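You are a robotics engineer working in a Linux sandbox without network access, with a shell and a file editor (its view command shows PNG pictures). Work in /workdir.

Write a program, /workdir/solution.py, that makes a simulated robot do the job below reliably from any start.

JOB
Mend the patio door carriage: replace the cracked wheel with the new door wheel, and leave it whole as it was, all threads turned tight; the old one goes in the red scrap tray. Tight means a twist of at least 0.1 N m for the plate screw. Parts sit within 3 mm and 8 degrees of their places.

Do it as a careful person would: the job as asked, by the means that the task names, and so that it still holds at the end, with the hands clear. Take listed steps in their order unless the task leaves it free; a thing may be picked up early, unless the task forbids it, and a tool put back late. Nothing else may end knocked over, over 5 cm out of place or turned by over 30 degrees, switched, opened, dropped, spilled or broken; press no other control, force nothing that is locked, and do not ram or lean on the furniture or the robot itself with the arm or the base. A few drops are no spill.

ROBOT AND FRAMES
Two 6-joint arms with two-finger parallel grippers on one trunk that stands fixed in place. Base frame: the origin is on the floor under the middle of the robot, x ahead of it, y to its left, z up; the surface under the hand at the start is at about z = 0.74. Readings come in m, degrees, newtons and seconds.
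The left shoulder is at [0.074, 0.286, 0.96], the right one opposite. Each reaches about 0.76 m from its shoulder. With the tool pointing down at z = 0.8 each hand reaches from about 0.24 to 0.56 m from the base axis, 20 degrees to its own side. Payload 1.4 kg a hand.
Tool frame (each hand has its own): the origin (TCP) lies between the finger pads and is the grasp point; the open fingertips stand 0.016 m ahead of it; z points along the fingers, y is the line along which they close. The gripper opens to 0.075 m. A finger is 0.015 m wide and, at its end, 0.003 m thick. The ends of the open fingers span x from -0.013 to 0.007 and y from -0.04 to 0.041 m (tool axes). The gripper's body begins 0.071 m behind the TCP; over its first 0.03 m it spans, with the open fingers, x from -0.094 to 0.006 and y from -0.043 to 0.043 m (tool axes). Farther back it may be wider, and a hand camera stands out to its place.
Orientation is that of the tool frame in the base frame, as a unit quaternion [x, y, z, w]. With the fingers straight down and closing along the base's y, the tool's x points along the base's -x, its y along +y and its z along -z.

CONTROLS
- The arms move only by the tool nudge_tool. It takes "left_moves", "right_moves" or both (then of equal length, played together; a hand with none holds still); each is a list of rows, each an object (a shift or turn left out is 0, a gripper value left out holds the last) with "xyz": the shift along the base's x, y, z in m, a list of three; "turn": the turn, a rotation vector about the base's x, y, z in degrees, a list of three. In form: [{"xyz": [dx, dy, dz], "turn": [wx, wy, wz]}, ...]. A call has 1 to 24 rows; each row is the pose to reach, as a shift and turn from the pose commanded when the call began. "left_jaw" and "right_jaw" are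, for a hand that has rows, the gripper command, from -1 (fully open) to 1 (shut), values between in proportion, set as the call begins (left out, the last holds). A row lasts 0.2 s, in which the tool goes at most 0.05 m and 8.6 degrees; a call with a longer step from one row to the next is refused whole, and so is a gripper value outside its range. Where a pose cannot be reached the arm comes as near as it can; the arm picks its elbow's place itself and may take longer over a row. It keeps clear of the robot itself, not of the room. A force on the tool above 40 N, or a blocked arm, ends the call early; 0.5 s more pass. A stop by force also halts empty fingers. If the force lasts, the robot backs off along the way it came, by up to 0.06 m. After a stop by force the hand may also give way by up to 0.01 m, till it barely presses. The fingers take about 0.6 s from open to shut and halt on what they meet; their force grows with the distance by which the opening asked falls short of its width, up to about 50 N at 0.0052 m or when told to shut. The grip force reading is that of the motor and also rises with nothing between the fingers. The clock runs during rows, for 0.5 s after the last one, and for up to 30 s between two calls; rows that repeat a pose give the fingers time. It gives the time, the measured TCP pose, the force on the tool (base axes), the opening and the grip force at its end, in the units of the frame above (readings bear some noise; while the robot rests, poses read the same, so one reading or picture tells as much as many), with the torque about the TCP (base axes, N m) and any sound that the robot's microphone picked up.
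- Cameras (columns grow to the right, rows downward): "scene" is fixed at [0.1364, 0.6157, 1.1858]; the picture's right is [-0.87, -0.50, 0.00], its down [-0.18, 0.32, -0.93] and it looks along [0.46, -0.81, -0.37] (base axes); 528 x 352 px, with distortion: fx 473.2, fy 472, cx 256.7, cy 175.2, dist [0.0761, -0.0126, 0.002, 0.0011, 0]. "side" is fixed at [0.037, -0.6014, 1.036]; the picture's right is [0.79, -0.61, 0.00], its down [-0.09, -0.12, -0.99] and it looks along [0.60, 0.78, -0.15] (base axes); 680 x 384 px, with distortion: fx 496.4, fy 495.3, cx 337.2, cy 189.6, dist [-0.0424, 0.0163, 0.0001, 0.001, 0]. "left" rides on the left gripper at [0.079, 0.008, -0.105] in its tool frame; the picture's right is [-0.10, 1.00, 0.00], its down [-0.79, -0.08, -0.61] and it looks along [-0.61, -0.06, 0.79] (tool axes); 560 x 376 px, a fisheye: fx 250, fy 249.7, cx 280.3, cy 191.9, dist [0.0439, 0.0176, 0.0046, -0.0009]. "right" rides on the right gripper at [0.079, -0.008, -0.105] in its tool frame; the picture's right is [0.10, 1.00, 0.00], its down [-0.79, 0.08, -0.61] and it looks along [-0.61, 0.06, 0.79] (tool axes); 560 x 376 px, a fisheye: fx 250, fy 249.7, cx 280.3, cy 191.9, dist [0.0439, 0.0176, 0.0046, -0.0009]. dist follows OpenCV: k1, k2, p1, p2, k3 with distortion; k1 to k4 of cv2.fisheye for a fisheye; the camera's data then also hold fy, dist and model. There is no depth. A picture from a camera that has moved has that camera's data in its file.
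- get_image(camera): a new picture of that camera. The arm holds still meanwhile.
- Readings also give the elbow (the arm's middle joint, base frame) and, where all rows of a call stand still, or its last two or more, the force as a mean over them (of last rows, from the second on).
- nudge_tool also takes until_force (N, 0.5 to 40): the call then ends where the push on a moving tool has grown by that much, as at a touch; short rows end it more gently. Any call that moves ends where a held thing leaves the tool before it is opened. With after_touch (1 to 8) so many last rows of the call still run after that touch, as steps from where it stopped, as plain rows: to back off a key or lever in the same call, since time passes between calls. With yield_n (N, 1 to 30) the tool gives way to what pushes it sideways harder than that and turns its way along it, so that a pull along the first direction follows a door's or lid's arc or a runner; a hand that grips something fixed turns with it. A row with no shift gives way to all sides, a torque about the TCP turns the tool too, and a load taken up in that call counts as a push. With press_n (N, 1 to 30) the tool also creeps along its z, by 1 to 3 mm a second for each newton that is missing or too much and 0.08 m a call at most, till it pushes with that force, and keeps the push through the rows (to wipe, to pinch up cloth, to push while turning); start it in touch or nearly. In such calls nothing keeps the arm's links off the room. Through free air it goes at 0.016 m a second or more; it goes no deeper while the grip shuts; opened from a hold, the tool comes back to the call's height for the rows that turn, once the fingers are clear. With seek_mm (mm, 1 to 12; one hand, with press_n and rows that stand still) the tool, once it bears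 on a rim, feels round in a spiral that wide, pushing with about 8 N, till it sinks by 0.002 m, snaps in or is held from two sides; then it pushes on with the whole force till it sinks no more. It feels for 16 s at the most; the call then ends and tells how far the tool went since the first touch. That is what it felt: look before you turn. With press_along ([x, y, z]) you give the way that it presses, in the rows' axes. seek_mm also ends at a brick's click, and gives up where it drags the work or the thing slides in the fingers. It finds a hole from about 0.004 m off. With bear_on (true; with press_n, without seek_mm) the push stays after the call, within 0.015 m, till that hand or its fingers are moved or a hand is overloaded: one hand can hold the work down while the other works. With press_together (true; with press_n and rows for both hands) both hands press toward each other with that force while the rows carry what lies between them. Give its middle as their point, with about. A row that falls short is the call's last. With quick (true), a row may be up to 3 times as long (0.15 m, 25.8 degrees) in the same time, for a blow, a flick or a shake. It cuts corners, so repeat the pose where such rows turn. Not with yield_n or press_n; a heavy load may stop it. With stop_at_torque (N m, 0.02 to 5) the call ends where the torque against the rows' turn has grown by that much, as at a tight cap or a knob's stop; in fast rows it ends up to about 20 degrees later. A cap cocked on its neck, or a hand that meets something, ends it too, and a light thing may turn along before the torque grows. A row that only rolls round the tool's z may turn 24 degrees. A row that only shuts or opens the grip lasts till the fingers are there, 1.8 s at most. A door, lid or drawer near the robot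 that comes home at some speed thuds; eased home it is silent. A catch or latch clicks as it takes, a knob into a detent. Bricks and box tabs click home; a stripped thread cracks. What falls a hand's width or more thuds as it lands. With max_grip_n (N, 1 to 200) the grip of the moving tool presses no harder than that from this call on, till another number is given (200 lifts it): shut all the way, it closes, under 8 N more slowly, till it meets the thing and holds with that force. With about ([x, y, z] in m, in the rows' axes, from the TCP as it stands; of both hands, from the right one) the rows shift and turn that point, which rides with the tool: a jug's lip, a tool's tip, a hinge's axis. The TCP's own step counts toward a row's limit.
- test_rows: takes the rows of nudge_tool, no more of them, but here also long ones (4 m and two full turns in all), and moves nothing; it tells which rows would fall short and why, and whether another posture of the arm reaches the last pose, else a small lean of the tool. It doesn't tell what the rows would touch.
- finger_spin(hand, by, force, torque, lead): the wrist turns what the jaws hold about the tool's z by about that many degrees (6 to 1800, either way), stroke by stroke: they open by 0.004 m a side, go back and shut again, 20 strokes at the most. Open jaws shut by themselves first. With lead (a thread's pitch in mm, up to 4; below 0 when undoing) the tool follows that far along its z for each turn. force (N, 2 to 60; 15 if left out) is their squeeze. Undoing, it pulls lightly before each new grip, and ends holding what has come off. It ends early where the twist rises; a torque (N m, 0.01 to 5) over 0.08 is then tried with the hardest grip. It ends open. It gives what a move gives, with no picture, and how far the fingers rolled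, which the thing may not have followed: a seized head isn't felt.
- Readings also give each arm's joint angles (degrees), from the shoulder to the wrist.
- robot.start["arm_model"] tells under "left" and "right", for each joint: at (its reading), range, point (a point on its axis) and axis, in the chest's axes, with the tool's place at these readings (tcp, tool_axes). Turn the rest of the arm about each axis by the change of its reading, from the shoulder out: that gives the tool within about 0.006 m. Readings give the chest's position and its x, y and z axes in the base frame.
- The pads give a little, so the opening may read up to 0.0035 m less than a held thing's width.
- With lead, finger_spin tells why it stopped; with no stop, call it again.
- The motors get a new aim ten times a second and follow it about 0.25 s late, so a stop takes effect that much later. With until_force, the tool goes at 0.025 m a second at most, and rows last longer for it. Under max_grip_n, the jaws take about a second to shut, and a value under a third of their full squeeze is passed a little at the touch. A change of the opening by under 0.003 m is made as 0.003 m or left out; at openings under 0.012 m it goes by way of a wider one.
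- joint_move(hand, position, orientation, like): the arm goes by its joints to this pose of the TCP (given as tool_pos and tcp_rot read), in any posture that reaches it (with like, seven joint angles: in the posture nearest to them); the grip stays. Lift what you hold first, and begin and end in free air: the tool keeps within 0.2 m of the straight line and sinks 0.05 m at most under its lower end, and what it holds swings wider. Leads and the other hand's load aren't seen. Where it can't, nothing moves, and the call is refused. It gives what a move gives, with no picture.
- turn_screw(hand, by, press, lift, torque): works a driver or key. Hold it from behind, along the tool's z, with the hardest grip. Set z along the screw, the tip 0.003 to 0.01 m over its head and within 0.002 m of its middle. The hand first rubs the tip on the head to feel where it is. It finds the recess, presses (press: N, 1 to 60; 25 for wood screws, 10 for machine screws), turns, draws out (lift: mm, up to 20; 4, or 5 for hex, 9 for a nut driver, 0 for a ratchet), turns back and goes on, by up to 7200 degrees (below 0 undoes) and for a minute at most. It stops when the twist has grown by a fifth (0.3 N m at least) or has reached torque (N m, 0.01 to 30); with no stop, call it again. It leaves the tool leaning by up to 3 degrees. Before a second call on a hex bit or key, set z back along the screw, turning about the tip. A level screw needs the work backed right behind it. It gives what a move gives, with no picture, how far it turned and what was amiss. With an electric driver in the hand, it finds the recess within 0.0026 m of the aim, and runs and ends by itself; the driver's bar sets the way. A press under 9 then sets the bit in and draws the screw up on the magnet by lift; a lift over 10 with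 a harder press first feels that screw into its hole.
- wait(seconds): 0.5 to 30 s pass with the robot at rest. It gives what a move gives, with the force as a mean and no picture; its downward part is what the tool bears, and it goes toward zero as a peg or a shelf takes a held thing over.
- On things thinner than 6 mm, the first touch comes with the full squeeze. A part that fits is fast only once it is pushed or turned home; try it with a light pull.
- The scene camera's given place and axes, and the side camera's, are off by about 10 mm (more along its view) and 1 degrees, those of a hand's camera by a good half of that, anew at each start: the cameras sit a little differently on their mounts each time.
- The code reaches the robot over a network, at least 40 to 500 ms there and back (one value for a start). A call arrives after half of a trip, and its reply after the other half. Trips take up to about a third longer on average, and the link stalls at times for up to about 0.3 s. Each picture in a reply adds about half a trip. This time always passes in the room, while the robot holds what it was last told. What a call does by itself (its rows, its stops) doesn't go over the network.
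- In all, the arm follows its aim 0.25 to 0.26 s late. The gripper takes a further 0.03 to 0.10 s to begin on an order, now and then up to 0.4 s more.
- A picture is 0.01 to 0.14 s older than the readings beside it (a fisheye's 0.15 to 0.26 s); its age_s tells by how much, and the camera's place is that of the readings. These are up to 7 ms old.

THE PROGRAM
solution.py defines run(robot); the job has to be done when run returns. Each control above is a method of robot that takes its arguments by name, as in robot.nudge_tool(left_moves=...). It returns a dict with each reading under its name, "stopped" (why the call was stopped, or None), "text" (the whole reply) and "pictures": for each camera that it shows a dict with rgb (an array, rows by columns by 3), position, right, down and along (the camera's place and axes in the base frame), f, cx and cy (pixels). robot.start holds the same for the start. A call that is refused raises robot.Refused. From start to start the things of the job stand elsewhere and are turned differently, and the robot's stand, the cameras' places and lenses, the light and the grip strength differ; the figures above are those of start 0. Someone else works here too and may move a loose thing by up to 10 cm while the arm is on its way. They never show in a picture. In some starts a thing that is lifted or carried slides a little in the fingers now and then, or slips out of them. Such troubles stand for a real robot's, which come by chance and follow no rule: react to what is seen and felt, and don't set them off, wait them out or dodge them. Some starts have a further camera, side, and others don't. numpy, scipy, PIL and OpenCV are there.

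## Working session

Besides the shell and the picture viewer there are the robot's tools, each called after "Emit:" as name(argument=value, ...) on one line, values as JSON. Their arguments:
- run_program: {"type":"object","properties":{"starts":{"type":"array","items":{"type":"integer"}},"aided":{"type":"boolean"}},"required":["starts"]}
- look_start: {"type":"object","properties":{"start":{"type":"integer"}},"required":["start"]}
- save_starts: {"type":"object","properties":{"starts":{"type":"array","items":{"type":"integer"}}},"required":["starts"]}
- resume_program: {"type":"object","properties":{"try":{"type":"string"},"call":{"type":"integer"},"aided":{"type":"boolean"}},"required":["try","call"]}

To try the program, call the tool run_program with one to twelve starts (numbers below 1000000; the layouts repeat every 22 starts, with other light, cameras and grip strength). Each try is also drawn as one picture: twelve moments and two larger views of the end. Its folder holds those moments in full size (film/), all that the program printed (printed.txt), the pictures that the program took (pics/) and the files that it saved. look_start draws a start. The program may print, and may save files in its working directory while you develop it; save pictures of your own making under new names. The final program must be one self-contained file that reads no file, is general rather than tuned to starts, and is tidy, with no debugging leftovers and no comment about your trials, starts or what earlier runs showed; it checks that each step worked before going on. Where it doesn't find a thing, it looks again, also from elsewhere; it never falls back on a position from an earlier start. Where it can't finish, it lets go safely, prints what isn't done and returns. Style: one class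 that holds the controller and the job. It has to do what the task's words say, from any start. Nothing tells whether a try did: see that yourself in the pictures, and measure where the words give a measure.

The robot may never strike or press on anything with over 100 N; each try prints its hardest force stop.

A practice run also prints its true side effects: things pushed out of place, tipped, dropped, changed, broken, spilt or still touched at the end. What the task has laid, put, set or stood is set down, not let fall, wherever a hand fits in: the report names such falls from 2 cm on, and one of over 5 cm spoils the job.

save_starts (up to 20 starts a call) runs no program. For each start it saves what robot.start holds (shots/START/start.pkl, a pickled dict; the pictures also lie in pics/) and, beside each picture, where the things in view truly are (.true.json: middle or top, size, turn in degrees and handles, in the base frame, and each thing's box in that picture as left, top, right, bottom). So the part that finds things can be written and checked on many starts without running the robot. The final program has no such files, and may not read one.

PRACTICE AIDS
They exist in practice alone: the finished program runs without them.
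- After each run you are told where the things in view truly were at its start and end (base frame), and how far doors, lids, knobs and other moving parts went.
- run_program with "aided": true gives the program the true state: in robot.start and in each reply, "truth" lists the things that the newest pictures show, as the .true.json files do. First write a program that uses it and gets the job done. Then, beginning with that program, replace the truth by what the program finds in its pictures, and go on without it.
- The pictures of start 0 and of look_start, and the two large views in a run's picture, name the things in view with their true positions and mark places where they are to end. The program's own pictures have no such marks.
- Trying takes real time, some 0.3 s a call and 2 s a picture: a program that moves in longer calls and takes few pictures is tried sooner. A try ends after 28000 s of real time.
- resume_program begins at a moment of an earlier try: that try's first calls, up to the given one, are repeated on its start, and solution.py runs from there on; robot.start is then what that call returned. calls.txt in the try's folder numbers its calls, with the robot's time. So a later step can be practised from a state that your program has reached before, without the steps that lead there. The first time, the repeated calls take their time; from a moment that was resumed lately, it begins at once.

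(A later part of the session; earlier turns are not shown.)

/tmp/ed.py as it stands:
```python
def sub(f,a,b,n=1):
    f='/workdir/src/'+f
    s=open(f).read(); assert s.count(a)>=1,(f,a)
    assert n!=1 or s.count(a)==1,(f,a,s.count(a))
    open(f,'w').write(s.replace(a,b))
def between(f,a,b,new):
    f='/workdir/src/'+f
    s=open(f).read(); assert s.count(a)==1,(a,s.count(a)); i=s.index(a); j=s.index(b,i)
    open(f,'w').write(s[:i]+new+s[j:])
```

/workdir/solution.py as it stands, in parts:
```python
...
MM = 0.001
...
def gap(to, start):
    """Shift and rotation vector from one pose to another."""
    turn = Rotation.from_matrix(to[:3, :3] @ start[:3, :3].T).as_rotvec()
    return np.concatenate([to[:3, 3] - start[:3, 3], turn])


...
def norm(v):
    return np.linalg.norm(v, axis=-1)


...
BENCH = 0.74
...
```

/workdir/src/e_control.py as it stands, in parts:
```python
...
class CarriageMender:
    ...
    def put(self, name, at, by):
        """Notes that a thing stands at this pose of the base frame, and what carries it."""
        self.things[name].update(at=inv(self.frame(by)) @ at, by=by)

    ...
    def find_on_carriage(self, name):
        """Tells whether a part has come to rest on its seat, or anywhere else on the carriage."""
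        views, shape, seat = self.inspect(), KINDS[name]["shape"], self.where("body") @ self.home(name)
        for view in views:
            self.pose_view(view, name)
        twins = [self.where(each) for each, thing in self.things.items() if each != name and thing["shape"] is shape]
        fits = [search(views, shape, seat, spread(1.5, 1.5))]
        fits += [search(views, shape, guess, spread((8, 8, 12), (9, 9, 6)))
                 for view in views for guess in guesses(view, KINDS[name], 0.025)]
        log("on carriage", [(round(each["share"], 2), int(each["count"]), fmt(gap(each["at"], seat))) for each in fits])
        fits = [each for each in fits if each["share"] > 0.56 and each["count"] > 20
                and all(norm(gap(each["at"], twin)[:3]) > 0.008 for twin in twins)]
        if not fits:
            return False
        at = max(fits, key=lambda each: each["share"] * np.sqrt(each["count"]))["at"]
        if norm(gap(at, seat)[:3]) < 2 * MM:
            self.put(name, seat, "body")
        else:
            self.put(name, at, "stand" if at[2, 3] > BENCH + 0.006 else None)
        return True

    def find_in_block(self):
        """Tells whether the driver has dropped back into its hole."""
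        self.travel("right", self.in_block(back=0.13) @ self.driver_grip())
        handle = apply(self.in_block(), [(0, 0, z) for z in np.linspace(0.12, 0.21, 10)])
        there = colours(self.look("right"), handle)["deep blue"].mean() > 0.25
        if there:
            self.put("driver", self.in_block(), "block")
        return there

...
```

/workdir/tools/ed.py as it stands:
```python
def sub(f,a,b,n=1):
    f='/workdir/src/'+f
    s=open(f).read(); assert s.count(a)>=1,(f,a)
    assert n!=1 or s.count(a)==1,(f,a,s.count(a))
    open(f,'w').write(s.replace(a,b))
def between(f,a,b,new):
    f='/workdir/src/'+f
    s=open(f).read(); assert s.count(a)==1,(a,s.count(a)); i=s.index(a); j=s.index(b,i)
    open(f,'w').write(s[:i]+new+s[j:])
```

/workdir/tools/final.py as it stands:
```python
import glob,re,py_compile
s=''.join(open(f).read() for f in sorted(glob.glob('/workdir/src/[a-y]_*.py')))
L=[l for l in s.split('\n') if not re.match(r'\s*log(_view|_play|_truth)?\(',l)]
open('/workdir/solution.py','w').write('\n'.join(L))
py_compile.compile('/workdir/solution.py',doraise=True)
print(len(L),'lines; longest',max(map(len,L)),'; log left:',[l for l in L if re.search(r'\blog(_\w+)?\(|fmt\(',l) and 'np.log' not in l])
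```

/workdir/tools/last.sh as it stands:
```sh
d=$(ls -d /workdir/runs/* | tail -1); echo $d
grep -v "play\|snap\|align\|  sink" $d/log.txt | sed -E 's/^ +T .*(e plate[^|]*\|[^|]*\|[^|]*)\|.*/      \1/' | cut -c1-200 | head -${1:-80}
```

```bash
cd /workdir && awk '/##### 8/{f=1} f' runs/066_start59/log.txt | grep -v "play\|align\|  sink\|travel" | sed -E 's/^ +T .*(er ring[^|]*\|).*(er ring[^|]*\|).*/      \1 \2/' | cut -c1-330 | head -70
```

```text
##### 8 fit the spacer
plan spacer ('right', 16)
snap right v_228
sight right stand 0.64 265 [-0.3, 0.3, -0.1, 0.1, -0.1, 0.0] 1.2
sight right spacer 0.81 39 [0.4, -0.4, -0.2, -0.0, -0.0, -0.0] 0.1
snap right v_230
sight right stand 0.61 212 [-0.1, -0.2, 0.4, 0.0, -0.2, -0.0] 1.1
sight right spacer 0.0 0 [0.8, 1.2, 0.0, 0.0, 0.0, -0.0] 0.0
sight right spacer 0.01 0 [3.7, 3.4, 5.2, -0.0, 0.8, -0.0] 0.7
PRINT Trying again: the spacer is not where it was.
snap right v_233
sight right stand 0.81 606 [0.1, -0.5, -0.3, 0.0, 0.0, 0.0] 0.8
snap right v_235
sight right stand 0.69 525 [0.7, 0.6, 0.9, 0.1, -0.2, 0.1] 2.0
on carriage [(0.32, 31, [0.3, 0.1, 0.9, 0.6, -0.6, -0.0]), (0.41, 41, [93.0, -72.3, -17.5, -3.3, -0.7, 0.4]), (0.29, 21, [92.9, -129.8, -18.3, 0.8, 1.0, 0.5]), (0.75, 36, [-120.4, -2.1, -27.8, -3.1, 1.0, 0.4]), (0.26, 10, [-40.4, -229.1, -14.8, -1.4, -1.3, 0.4]), (0.35, 6, [-79.7, -255.2, -34.7, -5.2, 4.3, 0.4]), (0.14, 7, [-91.
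plan spacer ('right', 16)
snap right v_239
sight right stand 0.67 426 [0.1, 0.0, -0.4, 0.0, -0.1, -0.0] 0.8
sight right spacer 0.6 29 [-2.2, 1.5, -0.1, -0.0, -0.0, 0.1] 0.2
snap right v_241
sight right stand 0.62 344 [0.2, -0.1, -0.1, -0.1, 0.0, -0.0] 0.4
sight right spacer 0.48 23 [-1.0, 0.0, -0.1, -0.0, -0.0, 0.1] 0.1
>> at the spacer [-0.0, -0.1, 0.0, -0.1, 0.1, -0.1]  
      er ring [-126, 40, 3] 0 | er ring [-6, -40, 35] 0 |
>> lifted spacer [-2.6, -2.3, -3.7, -0.4, 0.6, 0.0]  spacer@[-132.3, 35.9, 26.1] 
      er ring [-129, 37, 25] 0 | er ring [-6, -40, 35] 0 |
snap right v_246
sight right stand 0.6 328 [0.3, -0.2, 0.4, -0.0, -0.0, -0.0] 2.7
refine spacer 1 0.57 16 [2.4, 2.1, -3.3, -0.3, -0.4, 0.1] 5
snap right v_248
sight right stand 0.74 574 [-0.2, -0.1, 0.0, 0.1, 0.1, 0.1] 0.5
body 0.68 255 [0.0, -0.2, 0.0, -0.0, -0.0, 0.3]
refine spacer 1 0.72 21 [3.5, -0.4, -2.5, 0.1, -0.2, -0.1] 5
snap right v_250
sight right stand 0.72 545 [0.1, -0.2, 0.2, 0.1, 0.0, -0.0] 1.0
body 0.66 234 [0.0, -0.2, 0.0, -0.0, -0.0, 0.3]
refine spacer 1 0.69 20 [0.1, 0.1, -0.0, 0.0, 0.1, 0.0] 1
>> over the pin  spacer@[-5.3, 39.8, 49.6] 
      er ring [-8, 38, 55] 0 | er ring [-6, -40, 35] 0 |
PRINT Trying again: the spacer slipped out of the fingers.
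snap right v_259
sight right stand 0.79 597 [-0.4, -0.5, -0.1, -0.0, 0.0, 0.0] 0.7
snap right v_261
sight right stand 0.67 512 [0.5, 0.4, 0.4, 0.0, -0.1, 0.0] 0.7
on carriage [(0.52, 28, [-0.2, 0.3, -1.4, -0.0, 0.4, 0.0]), (0.3, 26, [92.2, -72.9, -19.6, -5.9, -10.1, 0.4]), (0.33, 25, [93.5, -129.8, -18.2, -3.7, 0.1, 0.4]), (0.53, 53, [-14.2, 145.9, 6.0, 15.1, 0.2, 0.4]), (0.26, 10, [-40.5, -228.9, -14.6, -0.7, -0.1, 0.4]), (0.16, 7, [-87.7, -216.8, -4.6, -0.8, -2.6, 0.4]), (0.17, 5, [-91.
snap right v_263
sight right stand 0.72 599 [0.3, -2.2, -0.3, -0.1, 0.0, -0.2] 3.0
spot spacer 0.32 13 0.08 [ 0.5607 -0.1248  0.7389] 0
spot spacer 0.0 0 0.0 [ 0.576 -0.08   0.74 ] 0
spot spacer 0.0 0 0.0 [ 0.576 -0.1    0.74 ] 0
snap right v_265
sight right stand 0.77 653 [-0.7, 1.0, -0.7, 0.0, 0.1, 0.2] 1.7
spot spacer 0.42 10 0.08 [ 0.581  -0.1252  0.7405] 0
spot spacer 0.0 0 0.0 [ 0.576 -0.076  0.74 ] 0
spot spacer 0.32 13 0.08 [ 0.5607 -0.0935  0.7388] 0
snap right v_267
sight right stand 0.67 578 [-0.5, -0.7, -0.2, -0.0, 0.1, -0.0] 0.7
spot spacer 0.0 0 0.0 [ 0.576 -0.12   0.74 ] 0
spot spacer 0.37 8 0.06 [ 0.587  -0.0636  0.742 ] 0
spot spacer 0.0 0 0.0 [ 0.576 -0.1    0.74 ] 0
snap right v_269
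sight right stand 0.7 520 [-0.7, -0.3, -0.2, -0.0, 0.1, 0.0] 0.4
spot spacer 0.0 0 0.0 [ 0.576 -0.1    0.74 ] 0
spot spacer 0.29 10 0.05 [ 0.5674 -0.1233  0.7392] 0
spot spacer 0.69 11 0.14 [0.5138 0.1461 0.7412] 0
snap right v_271
sight right stand 0.76 628 [-0.3, 1.2, -0.5, 0.1, 0.1, 0.1] 1.1
spot spacer 0.34 8 0.05 [ 0.5799 -0.1249  0.7404] 0
spot spacer 0.26 10 0.05 [ 0.5656 -0.0701  0.7392] 0
spot spacer 0.04 0 0.0 [ 0.5699 -0.0969  0.7394] 0
```

```bash
cd /workdir && awk '/##### 9/{f=1} f' runs/066_start64/log.txt | grep -v "play\|snap\|  sink\|travel\|sight\|^body\|refine" | sed -E 's/^ +T .*(e plate[^|]*\|[^|]*\|[^|]*)\|.*/      \1/' | cut -c1-170 | head -130
```

```text
##### 9 fit the plate
plan plate ('right', 16)
   align [ 0.3 -0.7  2.4]
   align [-0.7 -0.5  0.1]
>> at the plate [0.2, 0.6, 1.0, 0.1, -0.2, 0.0]  
      e plate [-120, -28, 9] 0 | e screw [-119, 66, 8] 0 | e screw [-119, -122, 8] 0 
>> lifted plate [-2.7, -1.8, -5.8, -0.4, 0.4, -0.1]  plate@[-122.6, -29.8, 20.0] 
      e plate [-122, -30, 29] 1 | e screw [-121, 65, 22] 1 | e screw [-121, -123, 24] 1 
heads [(0.52, [1.0, 0.5]), (0.56, [0.7, 0.5])]
   align [ 2.   1.4 11.2]
   align [-0.8 -0.3 -1.6]
heads [(0.53, [1.0, 0.5]), (0.5, [0.8, 0.4])]
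   align [-0.8 -0.3  6. ]
   align [0.3 1.2 1.5]
   align [0.7 0.6 1.1]
   align [-0.6 -0.5 -2.1]
   align [-0.6 -0.6 -2.5]
>> over the pin  plate@[-1.1, -0.8, 47.5] 
      e plate [0, -2, 57] 0 | e screw [2, 93, 51] 0 | e screw [1, -95, 51] 0 
>> seeking  plate@[-1.4, -0.2, 38.2] 
      e plate [0, -1, 48] 0 | e screw [3, 89, 49] 65 | e screw [0, -94, 46] 0 
>> pushed [-0.5, -1.1, -1.9]  plate@[-0.8, -0.1, 38.5] 
      e plate [0, -1, 48] 0 | e screw [4, 89, 49] 65 | e screw [0, -94, 46] 0 
>> seated plate [-0.1, -0.0, 0.3, 0.1, -0.6, 0.1]  
      e plate [0, 0, 48] 0 | e screw [4, 89, 49] 65 | e screw [0, -94, 46] 0 
=== checkpoint 10 call 308 clock 678.5 cpu 72
##### 10 tighten the plate's screws
faces [1. 0. 0. 0.]
>> stowed -1  
      e plate [0, 0, 48] 0 | e screw [4, 89, 49] 65 | e screw [0, -94, 46] 0 
faces [1. 0. 0. 0.]
>> lifted driver  driver@[65.9, -268.3, 84.5] 
      e plate [0, 0, 48] 0 | e screw [4, 89, 49] 65 | e screw [0, -94, 46] 0 
bar 0.0 1.0
   align [-2.6  5.3  3.9]
   align [-0.1  0.1  0.9]
>> at the bar  driver@[-73.1, 25.8, 138.6] 
      e plate [0, 0, 48] 0 | e screw [4, 89, 49] 65 | e screw [0, -94, 46] 0 
>> pinched 0.0513  driver@[-70.9, 25.5, 139.0] heard: click stopped in row 3 (left hand): the held thing left the tool; the commanded pose is now the measured one
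      e plate [0, 0, 48] 0 | e screw [4, 89, 49] 65 | e screw [0, -94, 46] 0 
bar 1.0 0.0
>> watched  driver@[0.3, -92.6, 67.6] 
      e plate [0, 0, 48] 0 | e screw [4, 89, 49] 65 | e screw [0, -94, 46] 0 
   align [0.3 1.4 9.8]
   align [0.9 0.2 1.8]
   align [-1.1 -0.5 -1.2]
   align [0.9 0.6 0. ]
   align [-0.1 -0.6 -1.2]
>> watched  driver@[0.7, -93.9, 58.2] 
      e plate [0, 0, 48] 0 | e screw [4, 89, 49] 65 | e screw [0, -94, 46] 0 
   align [0.7 0.1 0.4]
>> over the screw  driver@[0.7, -93.9, 58.2] 
      e plate [0, 0, 48] 0 | e screw [4, 89, 49] 65 | e screw [0, -94, 46] 0 
>> down  driver@[0.2, -94.5, 53.4] 
      e plate [0, 0, 48] 0 | e screw [4, 89, 49] 65 | e screw [0, -94, 46] 0 
>> rubbed  driver@[2.6, -93.2, 50.8] 
      e plate [0, 0, 48] 0 | e screw [4, 89, 49] 65 | e screw [0, -94, 46] 0 
>> set in  driver@[2.7, -93.3, 51.6] 
      e plate [0, 0, 48] 0 | e screw [4, 89, 49] 65 | e screw [0, -94, 46] 0 
>> watched  driver@[3.2, -93.2, 52.6] 
      e plate [0, 0, 48] 0 | e screw [4, 89, 49] 65 | e screw [0, -94, 46] 0 
PRINT Trying again: the bit missed the recess.
>> watched  driver@[0.2, 95.1, 70.3] 
      e plate [0, 0, 48] 0 | e screw [4, 89, 49] 64 | e screw [0, -94, 46] 0 
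   align [ 0.2  1.1 12.5]
   align [-0.2  0.1 -0.5]
>> watched  driver@[-0.0, 94.8, 58.3] 
      e plate [0, 0, 48] 0 | e screw [4, 89, 49] 64 | e screw [0, -94, 46] 0 
   align [-0.   0.8  0.5]
>> over the screw  driver@[-0.0, 94.8, 58.3] 
      e plate [0, 0, 48] 0 | e screw [4, 89, 49] 64 | e screw [0, -94, 46] 0 
>> down  driver@[-0.9, 93.5, 50.4] 
      e plate [0, 0, 48] 0 | e screw [4, 89, 49] 64 | e screw [0, -94, 46] 0 
>> rubbed  driver@[0.5, 94.8, 48.3] 
      e plate [0, 0, 48] 0 | e screw [4, 89, 49] 64 | e screw [0, -94, 46] 0 
>> set in  driver@[-4.9, 90.7, 44.1] 
      e plate [0, -1, 48] 0 | e screw [3, 91, 48] 49 | e screw [0, -94, 46] 0 
>> watched  driver@[-4.8, 90.9, 44.8] 
      e plate [0, -1, 48] 0 | e screw [3, 91, 48] 49 | e screw [0, -94, 46] 0 
PRINT Trying again: the bit missed the recess.
>> watched  driver@[-0.1, -93.8, 68.3] 
      e plate [0, -1, 48] 0 | e screw [3, 91, 48] 49 | e screw [0, -94, 46] 0 
   align [-0.1  0.2 10.5]
   align [0.1 0.4 0.6]
>> watched  driver@[0.7, -93.8, 59.8] 
      e plate [0, -1, 48] 0 | e screw [3, 91, 48] 49 | e screw [0, -94, 46] 0 
   align [0.7 0.2 2. ]
   align [ 1.2 -0.7 -0.3]
   align [-0.4  0.1 -0.9]
>> watched  driver@[0.2, -93.7, 58.3] 
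      e plate [0, -1, 48] 0 | e screw [3, 91, 48] 49 | e screw [0, -94, 46] 0 
   align [0.2 0.3 0.5]
>> over the screw  driver@[0.2, -93.7, 58.3] 
      e plate [0, -1, 48] 0 | e screw [3, 91, 48] 49 | e screw [0, -94, 46] 0 
>> down  driver@[0.6, -93.5, 53.2] 
      e plate [0, -1, 48] 0 | e screw [3, 91, 48] 49 | e screw [0, -94, 46] 0 
>> rubbed  driver@[1.5, -93.6, 51.3] 
      e plate [0, -1, 48] 0 | e screw [3, 91, 48] 49 | e screw [0, -94, 46] 0 
>> set in  driver@[-1.2, -95.7, 50.8] 
      e plate [0, -1, 48] 0 | e screw [3, 91, 48] 49 | e screw [0, -94, 46] 0 
>> watched  driver@[-1.4, -95.1, 51.5] 
      e plate [0, -1, 48] 0 | e screw [3, 91, 48] 49 | e screw [0, -94, 46] 0 
>> running [0.1, -0.16, 0.01] [0.6, 0.4, 9.4]  driver@[-0.3, -95.1, 48.6] 
      e plate [0, -1, 48] 0 | e screw [3, 91, 48] 49 | e screw [0, -94, 45] 0 
>> running [0.14, -0.17, 0.01] [0.8, 0.2, 7.3]  driver@[-0.4, -95.0, 47.4] 
      e plate [0, -1, 48] 0 | e screw [3, 91, 48] 49 | e screw [0, -94, 44] 0 
>> running [0.07, -0.19, 0.04] [0.9, -0.1, 6.6]  driver@[-0.2, -95.1, 46.4] 
      e plate [0, -1, 48] 0 | e screw [3, 91, 48] 49 | e screw [0, -94, 43] 0 
>> running [0.1, -0.25, 0.0] [1.6, 0.0, 7.3]  driver@[-0.2, -95.2, 45.4] 
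      e plate [0, -1, 48] 0 | e screw [3, 91, 48] 49 | e screw [0, -94, 42] 0 
>> running [0.03, -0.15, 0.17] [1.0, 0.5, 7.7]  driver@[-0.4, -95.2, 45.3] heard: click
      e plate [0, -1, 48] 0 | e screw [3, 91, 48] 49 | e screw [0, -94, 42] 0 
>> watched  driver@[-1.1, -94.1, 45.7] 
      e plate [0, -1, 48] 0 | e screw [3, 91, 48] 49 | e screw [0, -94, 42] 0 
>> eased [-1.1 -0.1 -1.6] True False True  driver@[-1.1, -94.1, 45.7] 
      e plate [0, -1, 48] 0 | e screw [3, 91, 48] 49 | e screw [0, -94, 42] 0 
>> drawn 4 [-0.02, 0.01, 0.01] [0.1, 0.1, -2.9]  driver@[-0.5, -93.7, 52.2] 
      e plate [0, -1, 48] 0 | e screw [3, 91, 48] 49 | e screw [0, -94, 42] 0 
>> off the screw  driver@[-0.5, -94.1, 74.5] 
      e plate [0, -1, 48] 0 | e screw [3, 91, 48] 49 | e screw [0, -94, 42] 0 
>> watched  driver@[-1.6, 93.4, 68.9] 
      e plate [0, -1, 48] 0 | e screw [3, 91, 48] 49 | e screw [0, -94, 42] 0 
   align [-1.6 -0.6 11.1]
   align [-0.  -0.1 -1.5]
>> watched  driver@[0.6, 95.2, 57.5] 
      e plate [0, -1, 48] 0 | e screw [3, 91, 48] 49 | e screw [0, -94, 42] 0 
   align [ 0.6  1.2 -0.3]
   align [-1.1 -0.3 -1.6]
   align [-0.1 -0.1  1.7]
>> watched  driver@[0.1, 95.1, 60.7] 
```

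```bash
cd /workdir && grep -h "on carriage" runs/0[3-6]*/log.txt | sed -E 's/on carriage \[\(([^]]*\])\).*/\1/' | sort | head -60
```

```text
0.17, 22, [-1.0, -0.3, -1.4, 0.1, -0.4, 0.0]
0.18, 23, [-1.5, -0.4, -1.5, -0.2, -0.3, -0.0]
0.32, 31, [0.3, 0.1, 0.9, 0.6, -0.6, -0.0]
0.37, 37, [1.0, 0.2, 0.9, 0.3, -0.4, -0.0]
0.38, 179, [-2.2, 0.0, -6.0, -0.2, 0.7, -0.1]
0.38, 37, [0.9, 0.2, 0.8, 0.3, -0.3, 0.0]
0.4, 183, [-0.2, -1.0, -7.0, 0.4, 0.0, 0.5]
0.41, 198, [-1.3, -1.0, -6.2, -0.3, 0.5, -0.3]
0.42, 200, [-0.5, -1.0, -6.8, 0.2, 0.1, 0.1]
0.42, 201, [-0.5, -0.7, -6.8, 0.2, 0.4, 0.1]
0.43, 211, [-0.8, 0.1, -6.4, -0.2, 0.4, -0.2]
0.44, 215, [-0.1, -0.3, -6.9, -0.0, 0.3, 0.0]
0.46, 222, [0.1, -0.5, -7.1, 0.0, 0.1, 0.0]
0.52, 28, [-0.2, 0.3, -1.4, -0.0, 0.4, 0.0]
```

```bash
cd /workdir && for s in 55 56 57 58 60 61 62 63 64 65; do echo "== $s"; awk '/##### 9/{f=1} /##### 10/{f=0} f' runs/066_start$s/log.txt | grep -A1 "^heads\|over the pin\|>> seeking" | grep -v "play\|align\|^--\|travel" | sed -E 's/^ +T .*(e plate[^|]*\|[^|]*\|[^|]*)\|.*/      \1/' | cut -c1-120 | tail -n +2; done
```

```text
== 55
heads [(0.68, [0.8, 0.4]), (0.6, [0.9, 0.4])]
>> over the pin  plate@[-0.9, -0.8, 50.3] 
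      e plate [-1, -1, 59] 0 | e screw [0, 94, 53] 0 | e screw [0, -95, 53] 0 
>> seeking  plate@[-0.3, 0.2, 39.4] 
      e plate [0, -1, 48] 0 | e screw [0, 94, 46] 0 | e screw [0, -94, 46] 0 
== 56
heads [(0.58, [0.9, 0.6]), (0.55, [0.9, 0.4])]
>> over the pin  plate@[-0.8, 0.1, 50.6] 
      e plate [0, -1, 59] 0 | e screw [1, 94, 53] 0 | e screw [1, -94, 53] 0 
>> seeking  plate@[-0.7, -0.3, 40.0] 
      e plate [0, 0, 49] 1 | e screw [0, 94, 46] 0 | e screw [0, -94, 46] 0 
== 57
heads [(0.63, [0.5, 0.6]), (0.6, [0.3, 0.4])]
>> over the pin  plate@[-1.0, -0.9, 49.1] 
      e plate [0, -2, 58] 0 | e screw [0, 93, 52] 0 | e screw [0, -95, 52] 0 
>> seeking  plate@[-0.9, 0.1, 39.0] 
      e plate [0, -1, 48] 0 | e screw [0, 94, 46] 0 | e screw [0, -94, 46] 0 
== 58
heads [(0.76, [0.8, -0.2]), (0.65, [0.7, 0.1])]
>> over the pin  plate@[-0.4, -0.1, 51.3] 
      e plate [0, 0, 60] 0 | e screw [1, 94, 54] 0 | e screw [1, -94, 54] 0 
>> seeking  plate@[-1.4, 0.3, 38.9] 
      e plate [-1, 0, 48] 0 | e screw [0, 94, 46] 0 | e screw [0, -94, 46] 0 
== 60
heads [(0.68, [-0.2, -0.1]), (0.73, [-0.4, -0.2])]
>> over the pin  plate@[0.3, 0.6, 51.0] 
      e plate [1, 1, 60] 0 | e screw [0, 95, 54] 0 | e screw [1, -93, 53] 0 
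>> seeking  plate@[-0.3, -0.6, 38.6] 
      e plate [0, 0, 48] 0 | e screw [0, 94, 46] 0 | e screw [0, -94, 46] 0 
== 61
heads [(0.58, [0.8, 0.7]), (0.6, [0.8, 0.5])]
>> over the pin  plate@[0.4, -0.2, 51.7] 
      e plate [0, 0, 61] 0 | e screw [1, 95, 56] 0 | e screw [1, -93, 55] 0 
>> seeking  plate@[1.3, 1.1, 50.2] 
      e plate [1, 0, 61] 1 | e screw [2, 95, 56] 1 | e screw [2, -93, 54] 1 
>> seeking  plate@[-0.9, 0.4, 50.3] 
      e plate [-1, 0, 61] 1 | e screw [0, 95, 56] 1 | e screw [0, -93, 54] 1 
>> seeking  plate@[3.5, -0.8, 44.6] 
      e plate [4, -1, 55] 1 | e screw [5, 94, 50] 1 | e screw [5, -94, 48] 1 
>> seeking  plate@[-6.7, -4.2, 44.3] 
      e plate [-7, -4, 54] 1 | e screw [-6, 91, 48] 1 | e screw [-5, -97, 48] 1 
>> seeking  plate@[-1.1, 0.3, 37.9] 
      e plate [-1, -1, 48] 0 | e screw [0, 94, 46] 0 | e screw [0, -94, 46] 0 
== 62
heads [(0.79, [0.7, -0.4]), (0.67, [0.9, -0.3])]
>> over the pin  plate@[-0.6, 0.3, 50.0] 
      e plate [0, 0, 59] 0 | e screw [1, 93, 53] 0 | e screw [0, -95, 53] 0 
>> seeking  plate@[-0.7, 0.4, 38.2] 
      e plate [0, 0, 48] 0 | e screw [0, 94, 46] 0 | e screw [0, -94, 46] 0 
== 63
heads [(0.54, [0.1, 0.4]), (0.61, [0.4, 0.2])]
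>> over the pin  plate@[-0.2, 0.3, 50.4] 
      e plate [0, 0, 60] 0 | e screw [0, 94, 54] 0 | e screw [1, -93, 54] 0 
>> seeking  plate@[-0.4, -0.2, 38.5] 
      e plate [-1, -1, 48] 0 | e screw [0, 94, 46] 0 | e screw [0, -94, 46] 0 
== 64
heads [(0.53, [1.0, 0.5]), (0.5, [0.8, 0.4])]
>> over the pin  plate@[-1.1, -0.8, 47.5] 
      e plate [0, -2, 57] 0 | e screw [2, 93, 51] 0 | e screw [1, -95, 51] 0 
>> seeking  plate@[-1.4, -0.2, 38.2] 
      e plate [0, -1, 48] 0 | e screw [3, 89, 49] 65 | e screw [0, -94, 46] 0 
== 65
heads [(0.61, [0.7, 0.6]), (0.58, [1.1, 0.6])]
>> over the pin  plate@[-1.0, -0.3, 50.0] 
      e plate [-1, 0, 59] 0 | e screw [0, 95, 53] 0 | e screw [0, -93, 53] 0 
>> seeking  plate@[-0.7, -0.1, 38.5] 
      e plate [-1, 0, 48] 0 | e screw [0, 94, 46] 0 | e screw [0, -94, 46] 0 
```

```bash
cd /workdir && python3 - <<'EOF'
exec(open('tools/ed.py').read())
between('e_control.py','''        fits = [each for each in fits if each["share"] > 0.56''','    def find_in_block','''        if fits[0]["share"] > 0.45 and norm(gap(fits[0]["at"], seat)[:3]) < 2 * MM:
            fits[0].update(at=seat, share=fits[0]["share"] + 0.11)
        fits = [each for each in fits if each["share"] > 0.56 and each["count"] > 20
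                and all(norm(gap(each["at"], twin)[:3]) > 0.008 for twin in twins)]
        if not fits:
            return False
        at = max(fits, key=lambda each: each["share"] * np.sqrt(each["count"]))["at"]
        if norm(gap(at, seat)[:3]) < 2 * MM:
            self.put(name, seat, "body")
        else:
            self.put(name, at, "stand" if at[2, 3] > BENCH + 0.006 else None)
        return True

''')
sub('e_control.py','''        if fits[0]["share"] > 0.45 and norm(gap(fits[0]["at"], seat)[:3]) < 2 * MM:
            fits[0].update(at=seat, share=fits[0]["share"] + 0.11)
        fits = [each for each in fits if each["share"] > 0.56 and each["count"] > 20
                and all(norm(gap(each["at"], twin)[:3]) > 0.008 for twin in twins)]
''','''        fits = [each for each in fits if each["share"] > (0.45 if norm(gap(each["at"], seat)[:3]) < 2 * MM else 0.56)
                and each["count"] > 20 and all(norm(gap(each["at"], twin)[:3]) > 0.008 for twin in twins)]
''')
EOF
python3 tools/final.py; cp solution.py final_v1.py
```

```text
1739 lines; longest 126 ; log left: []
```

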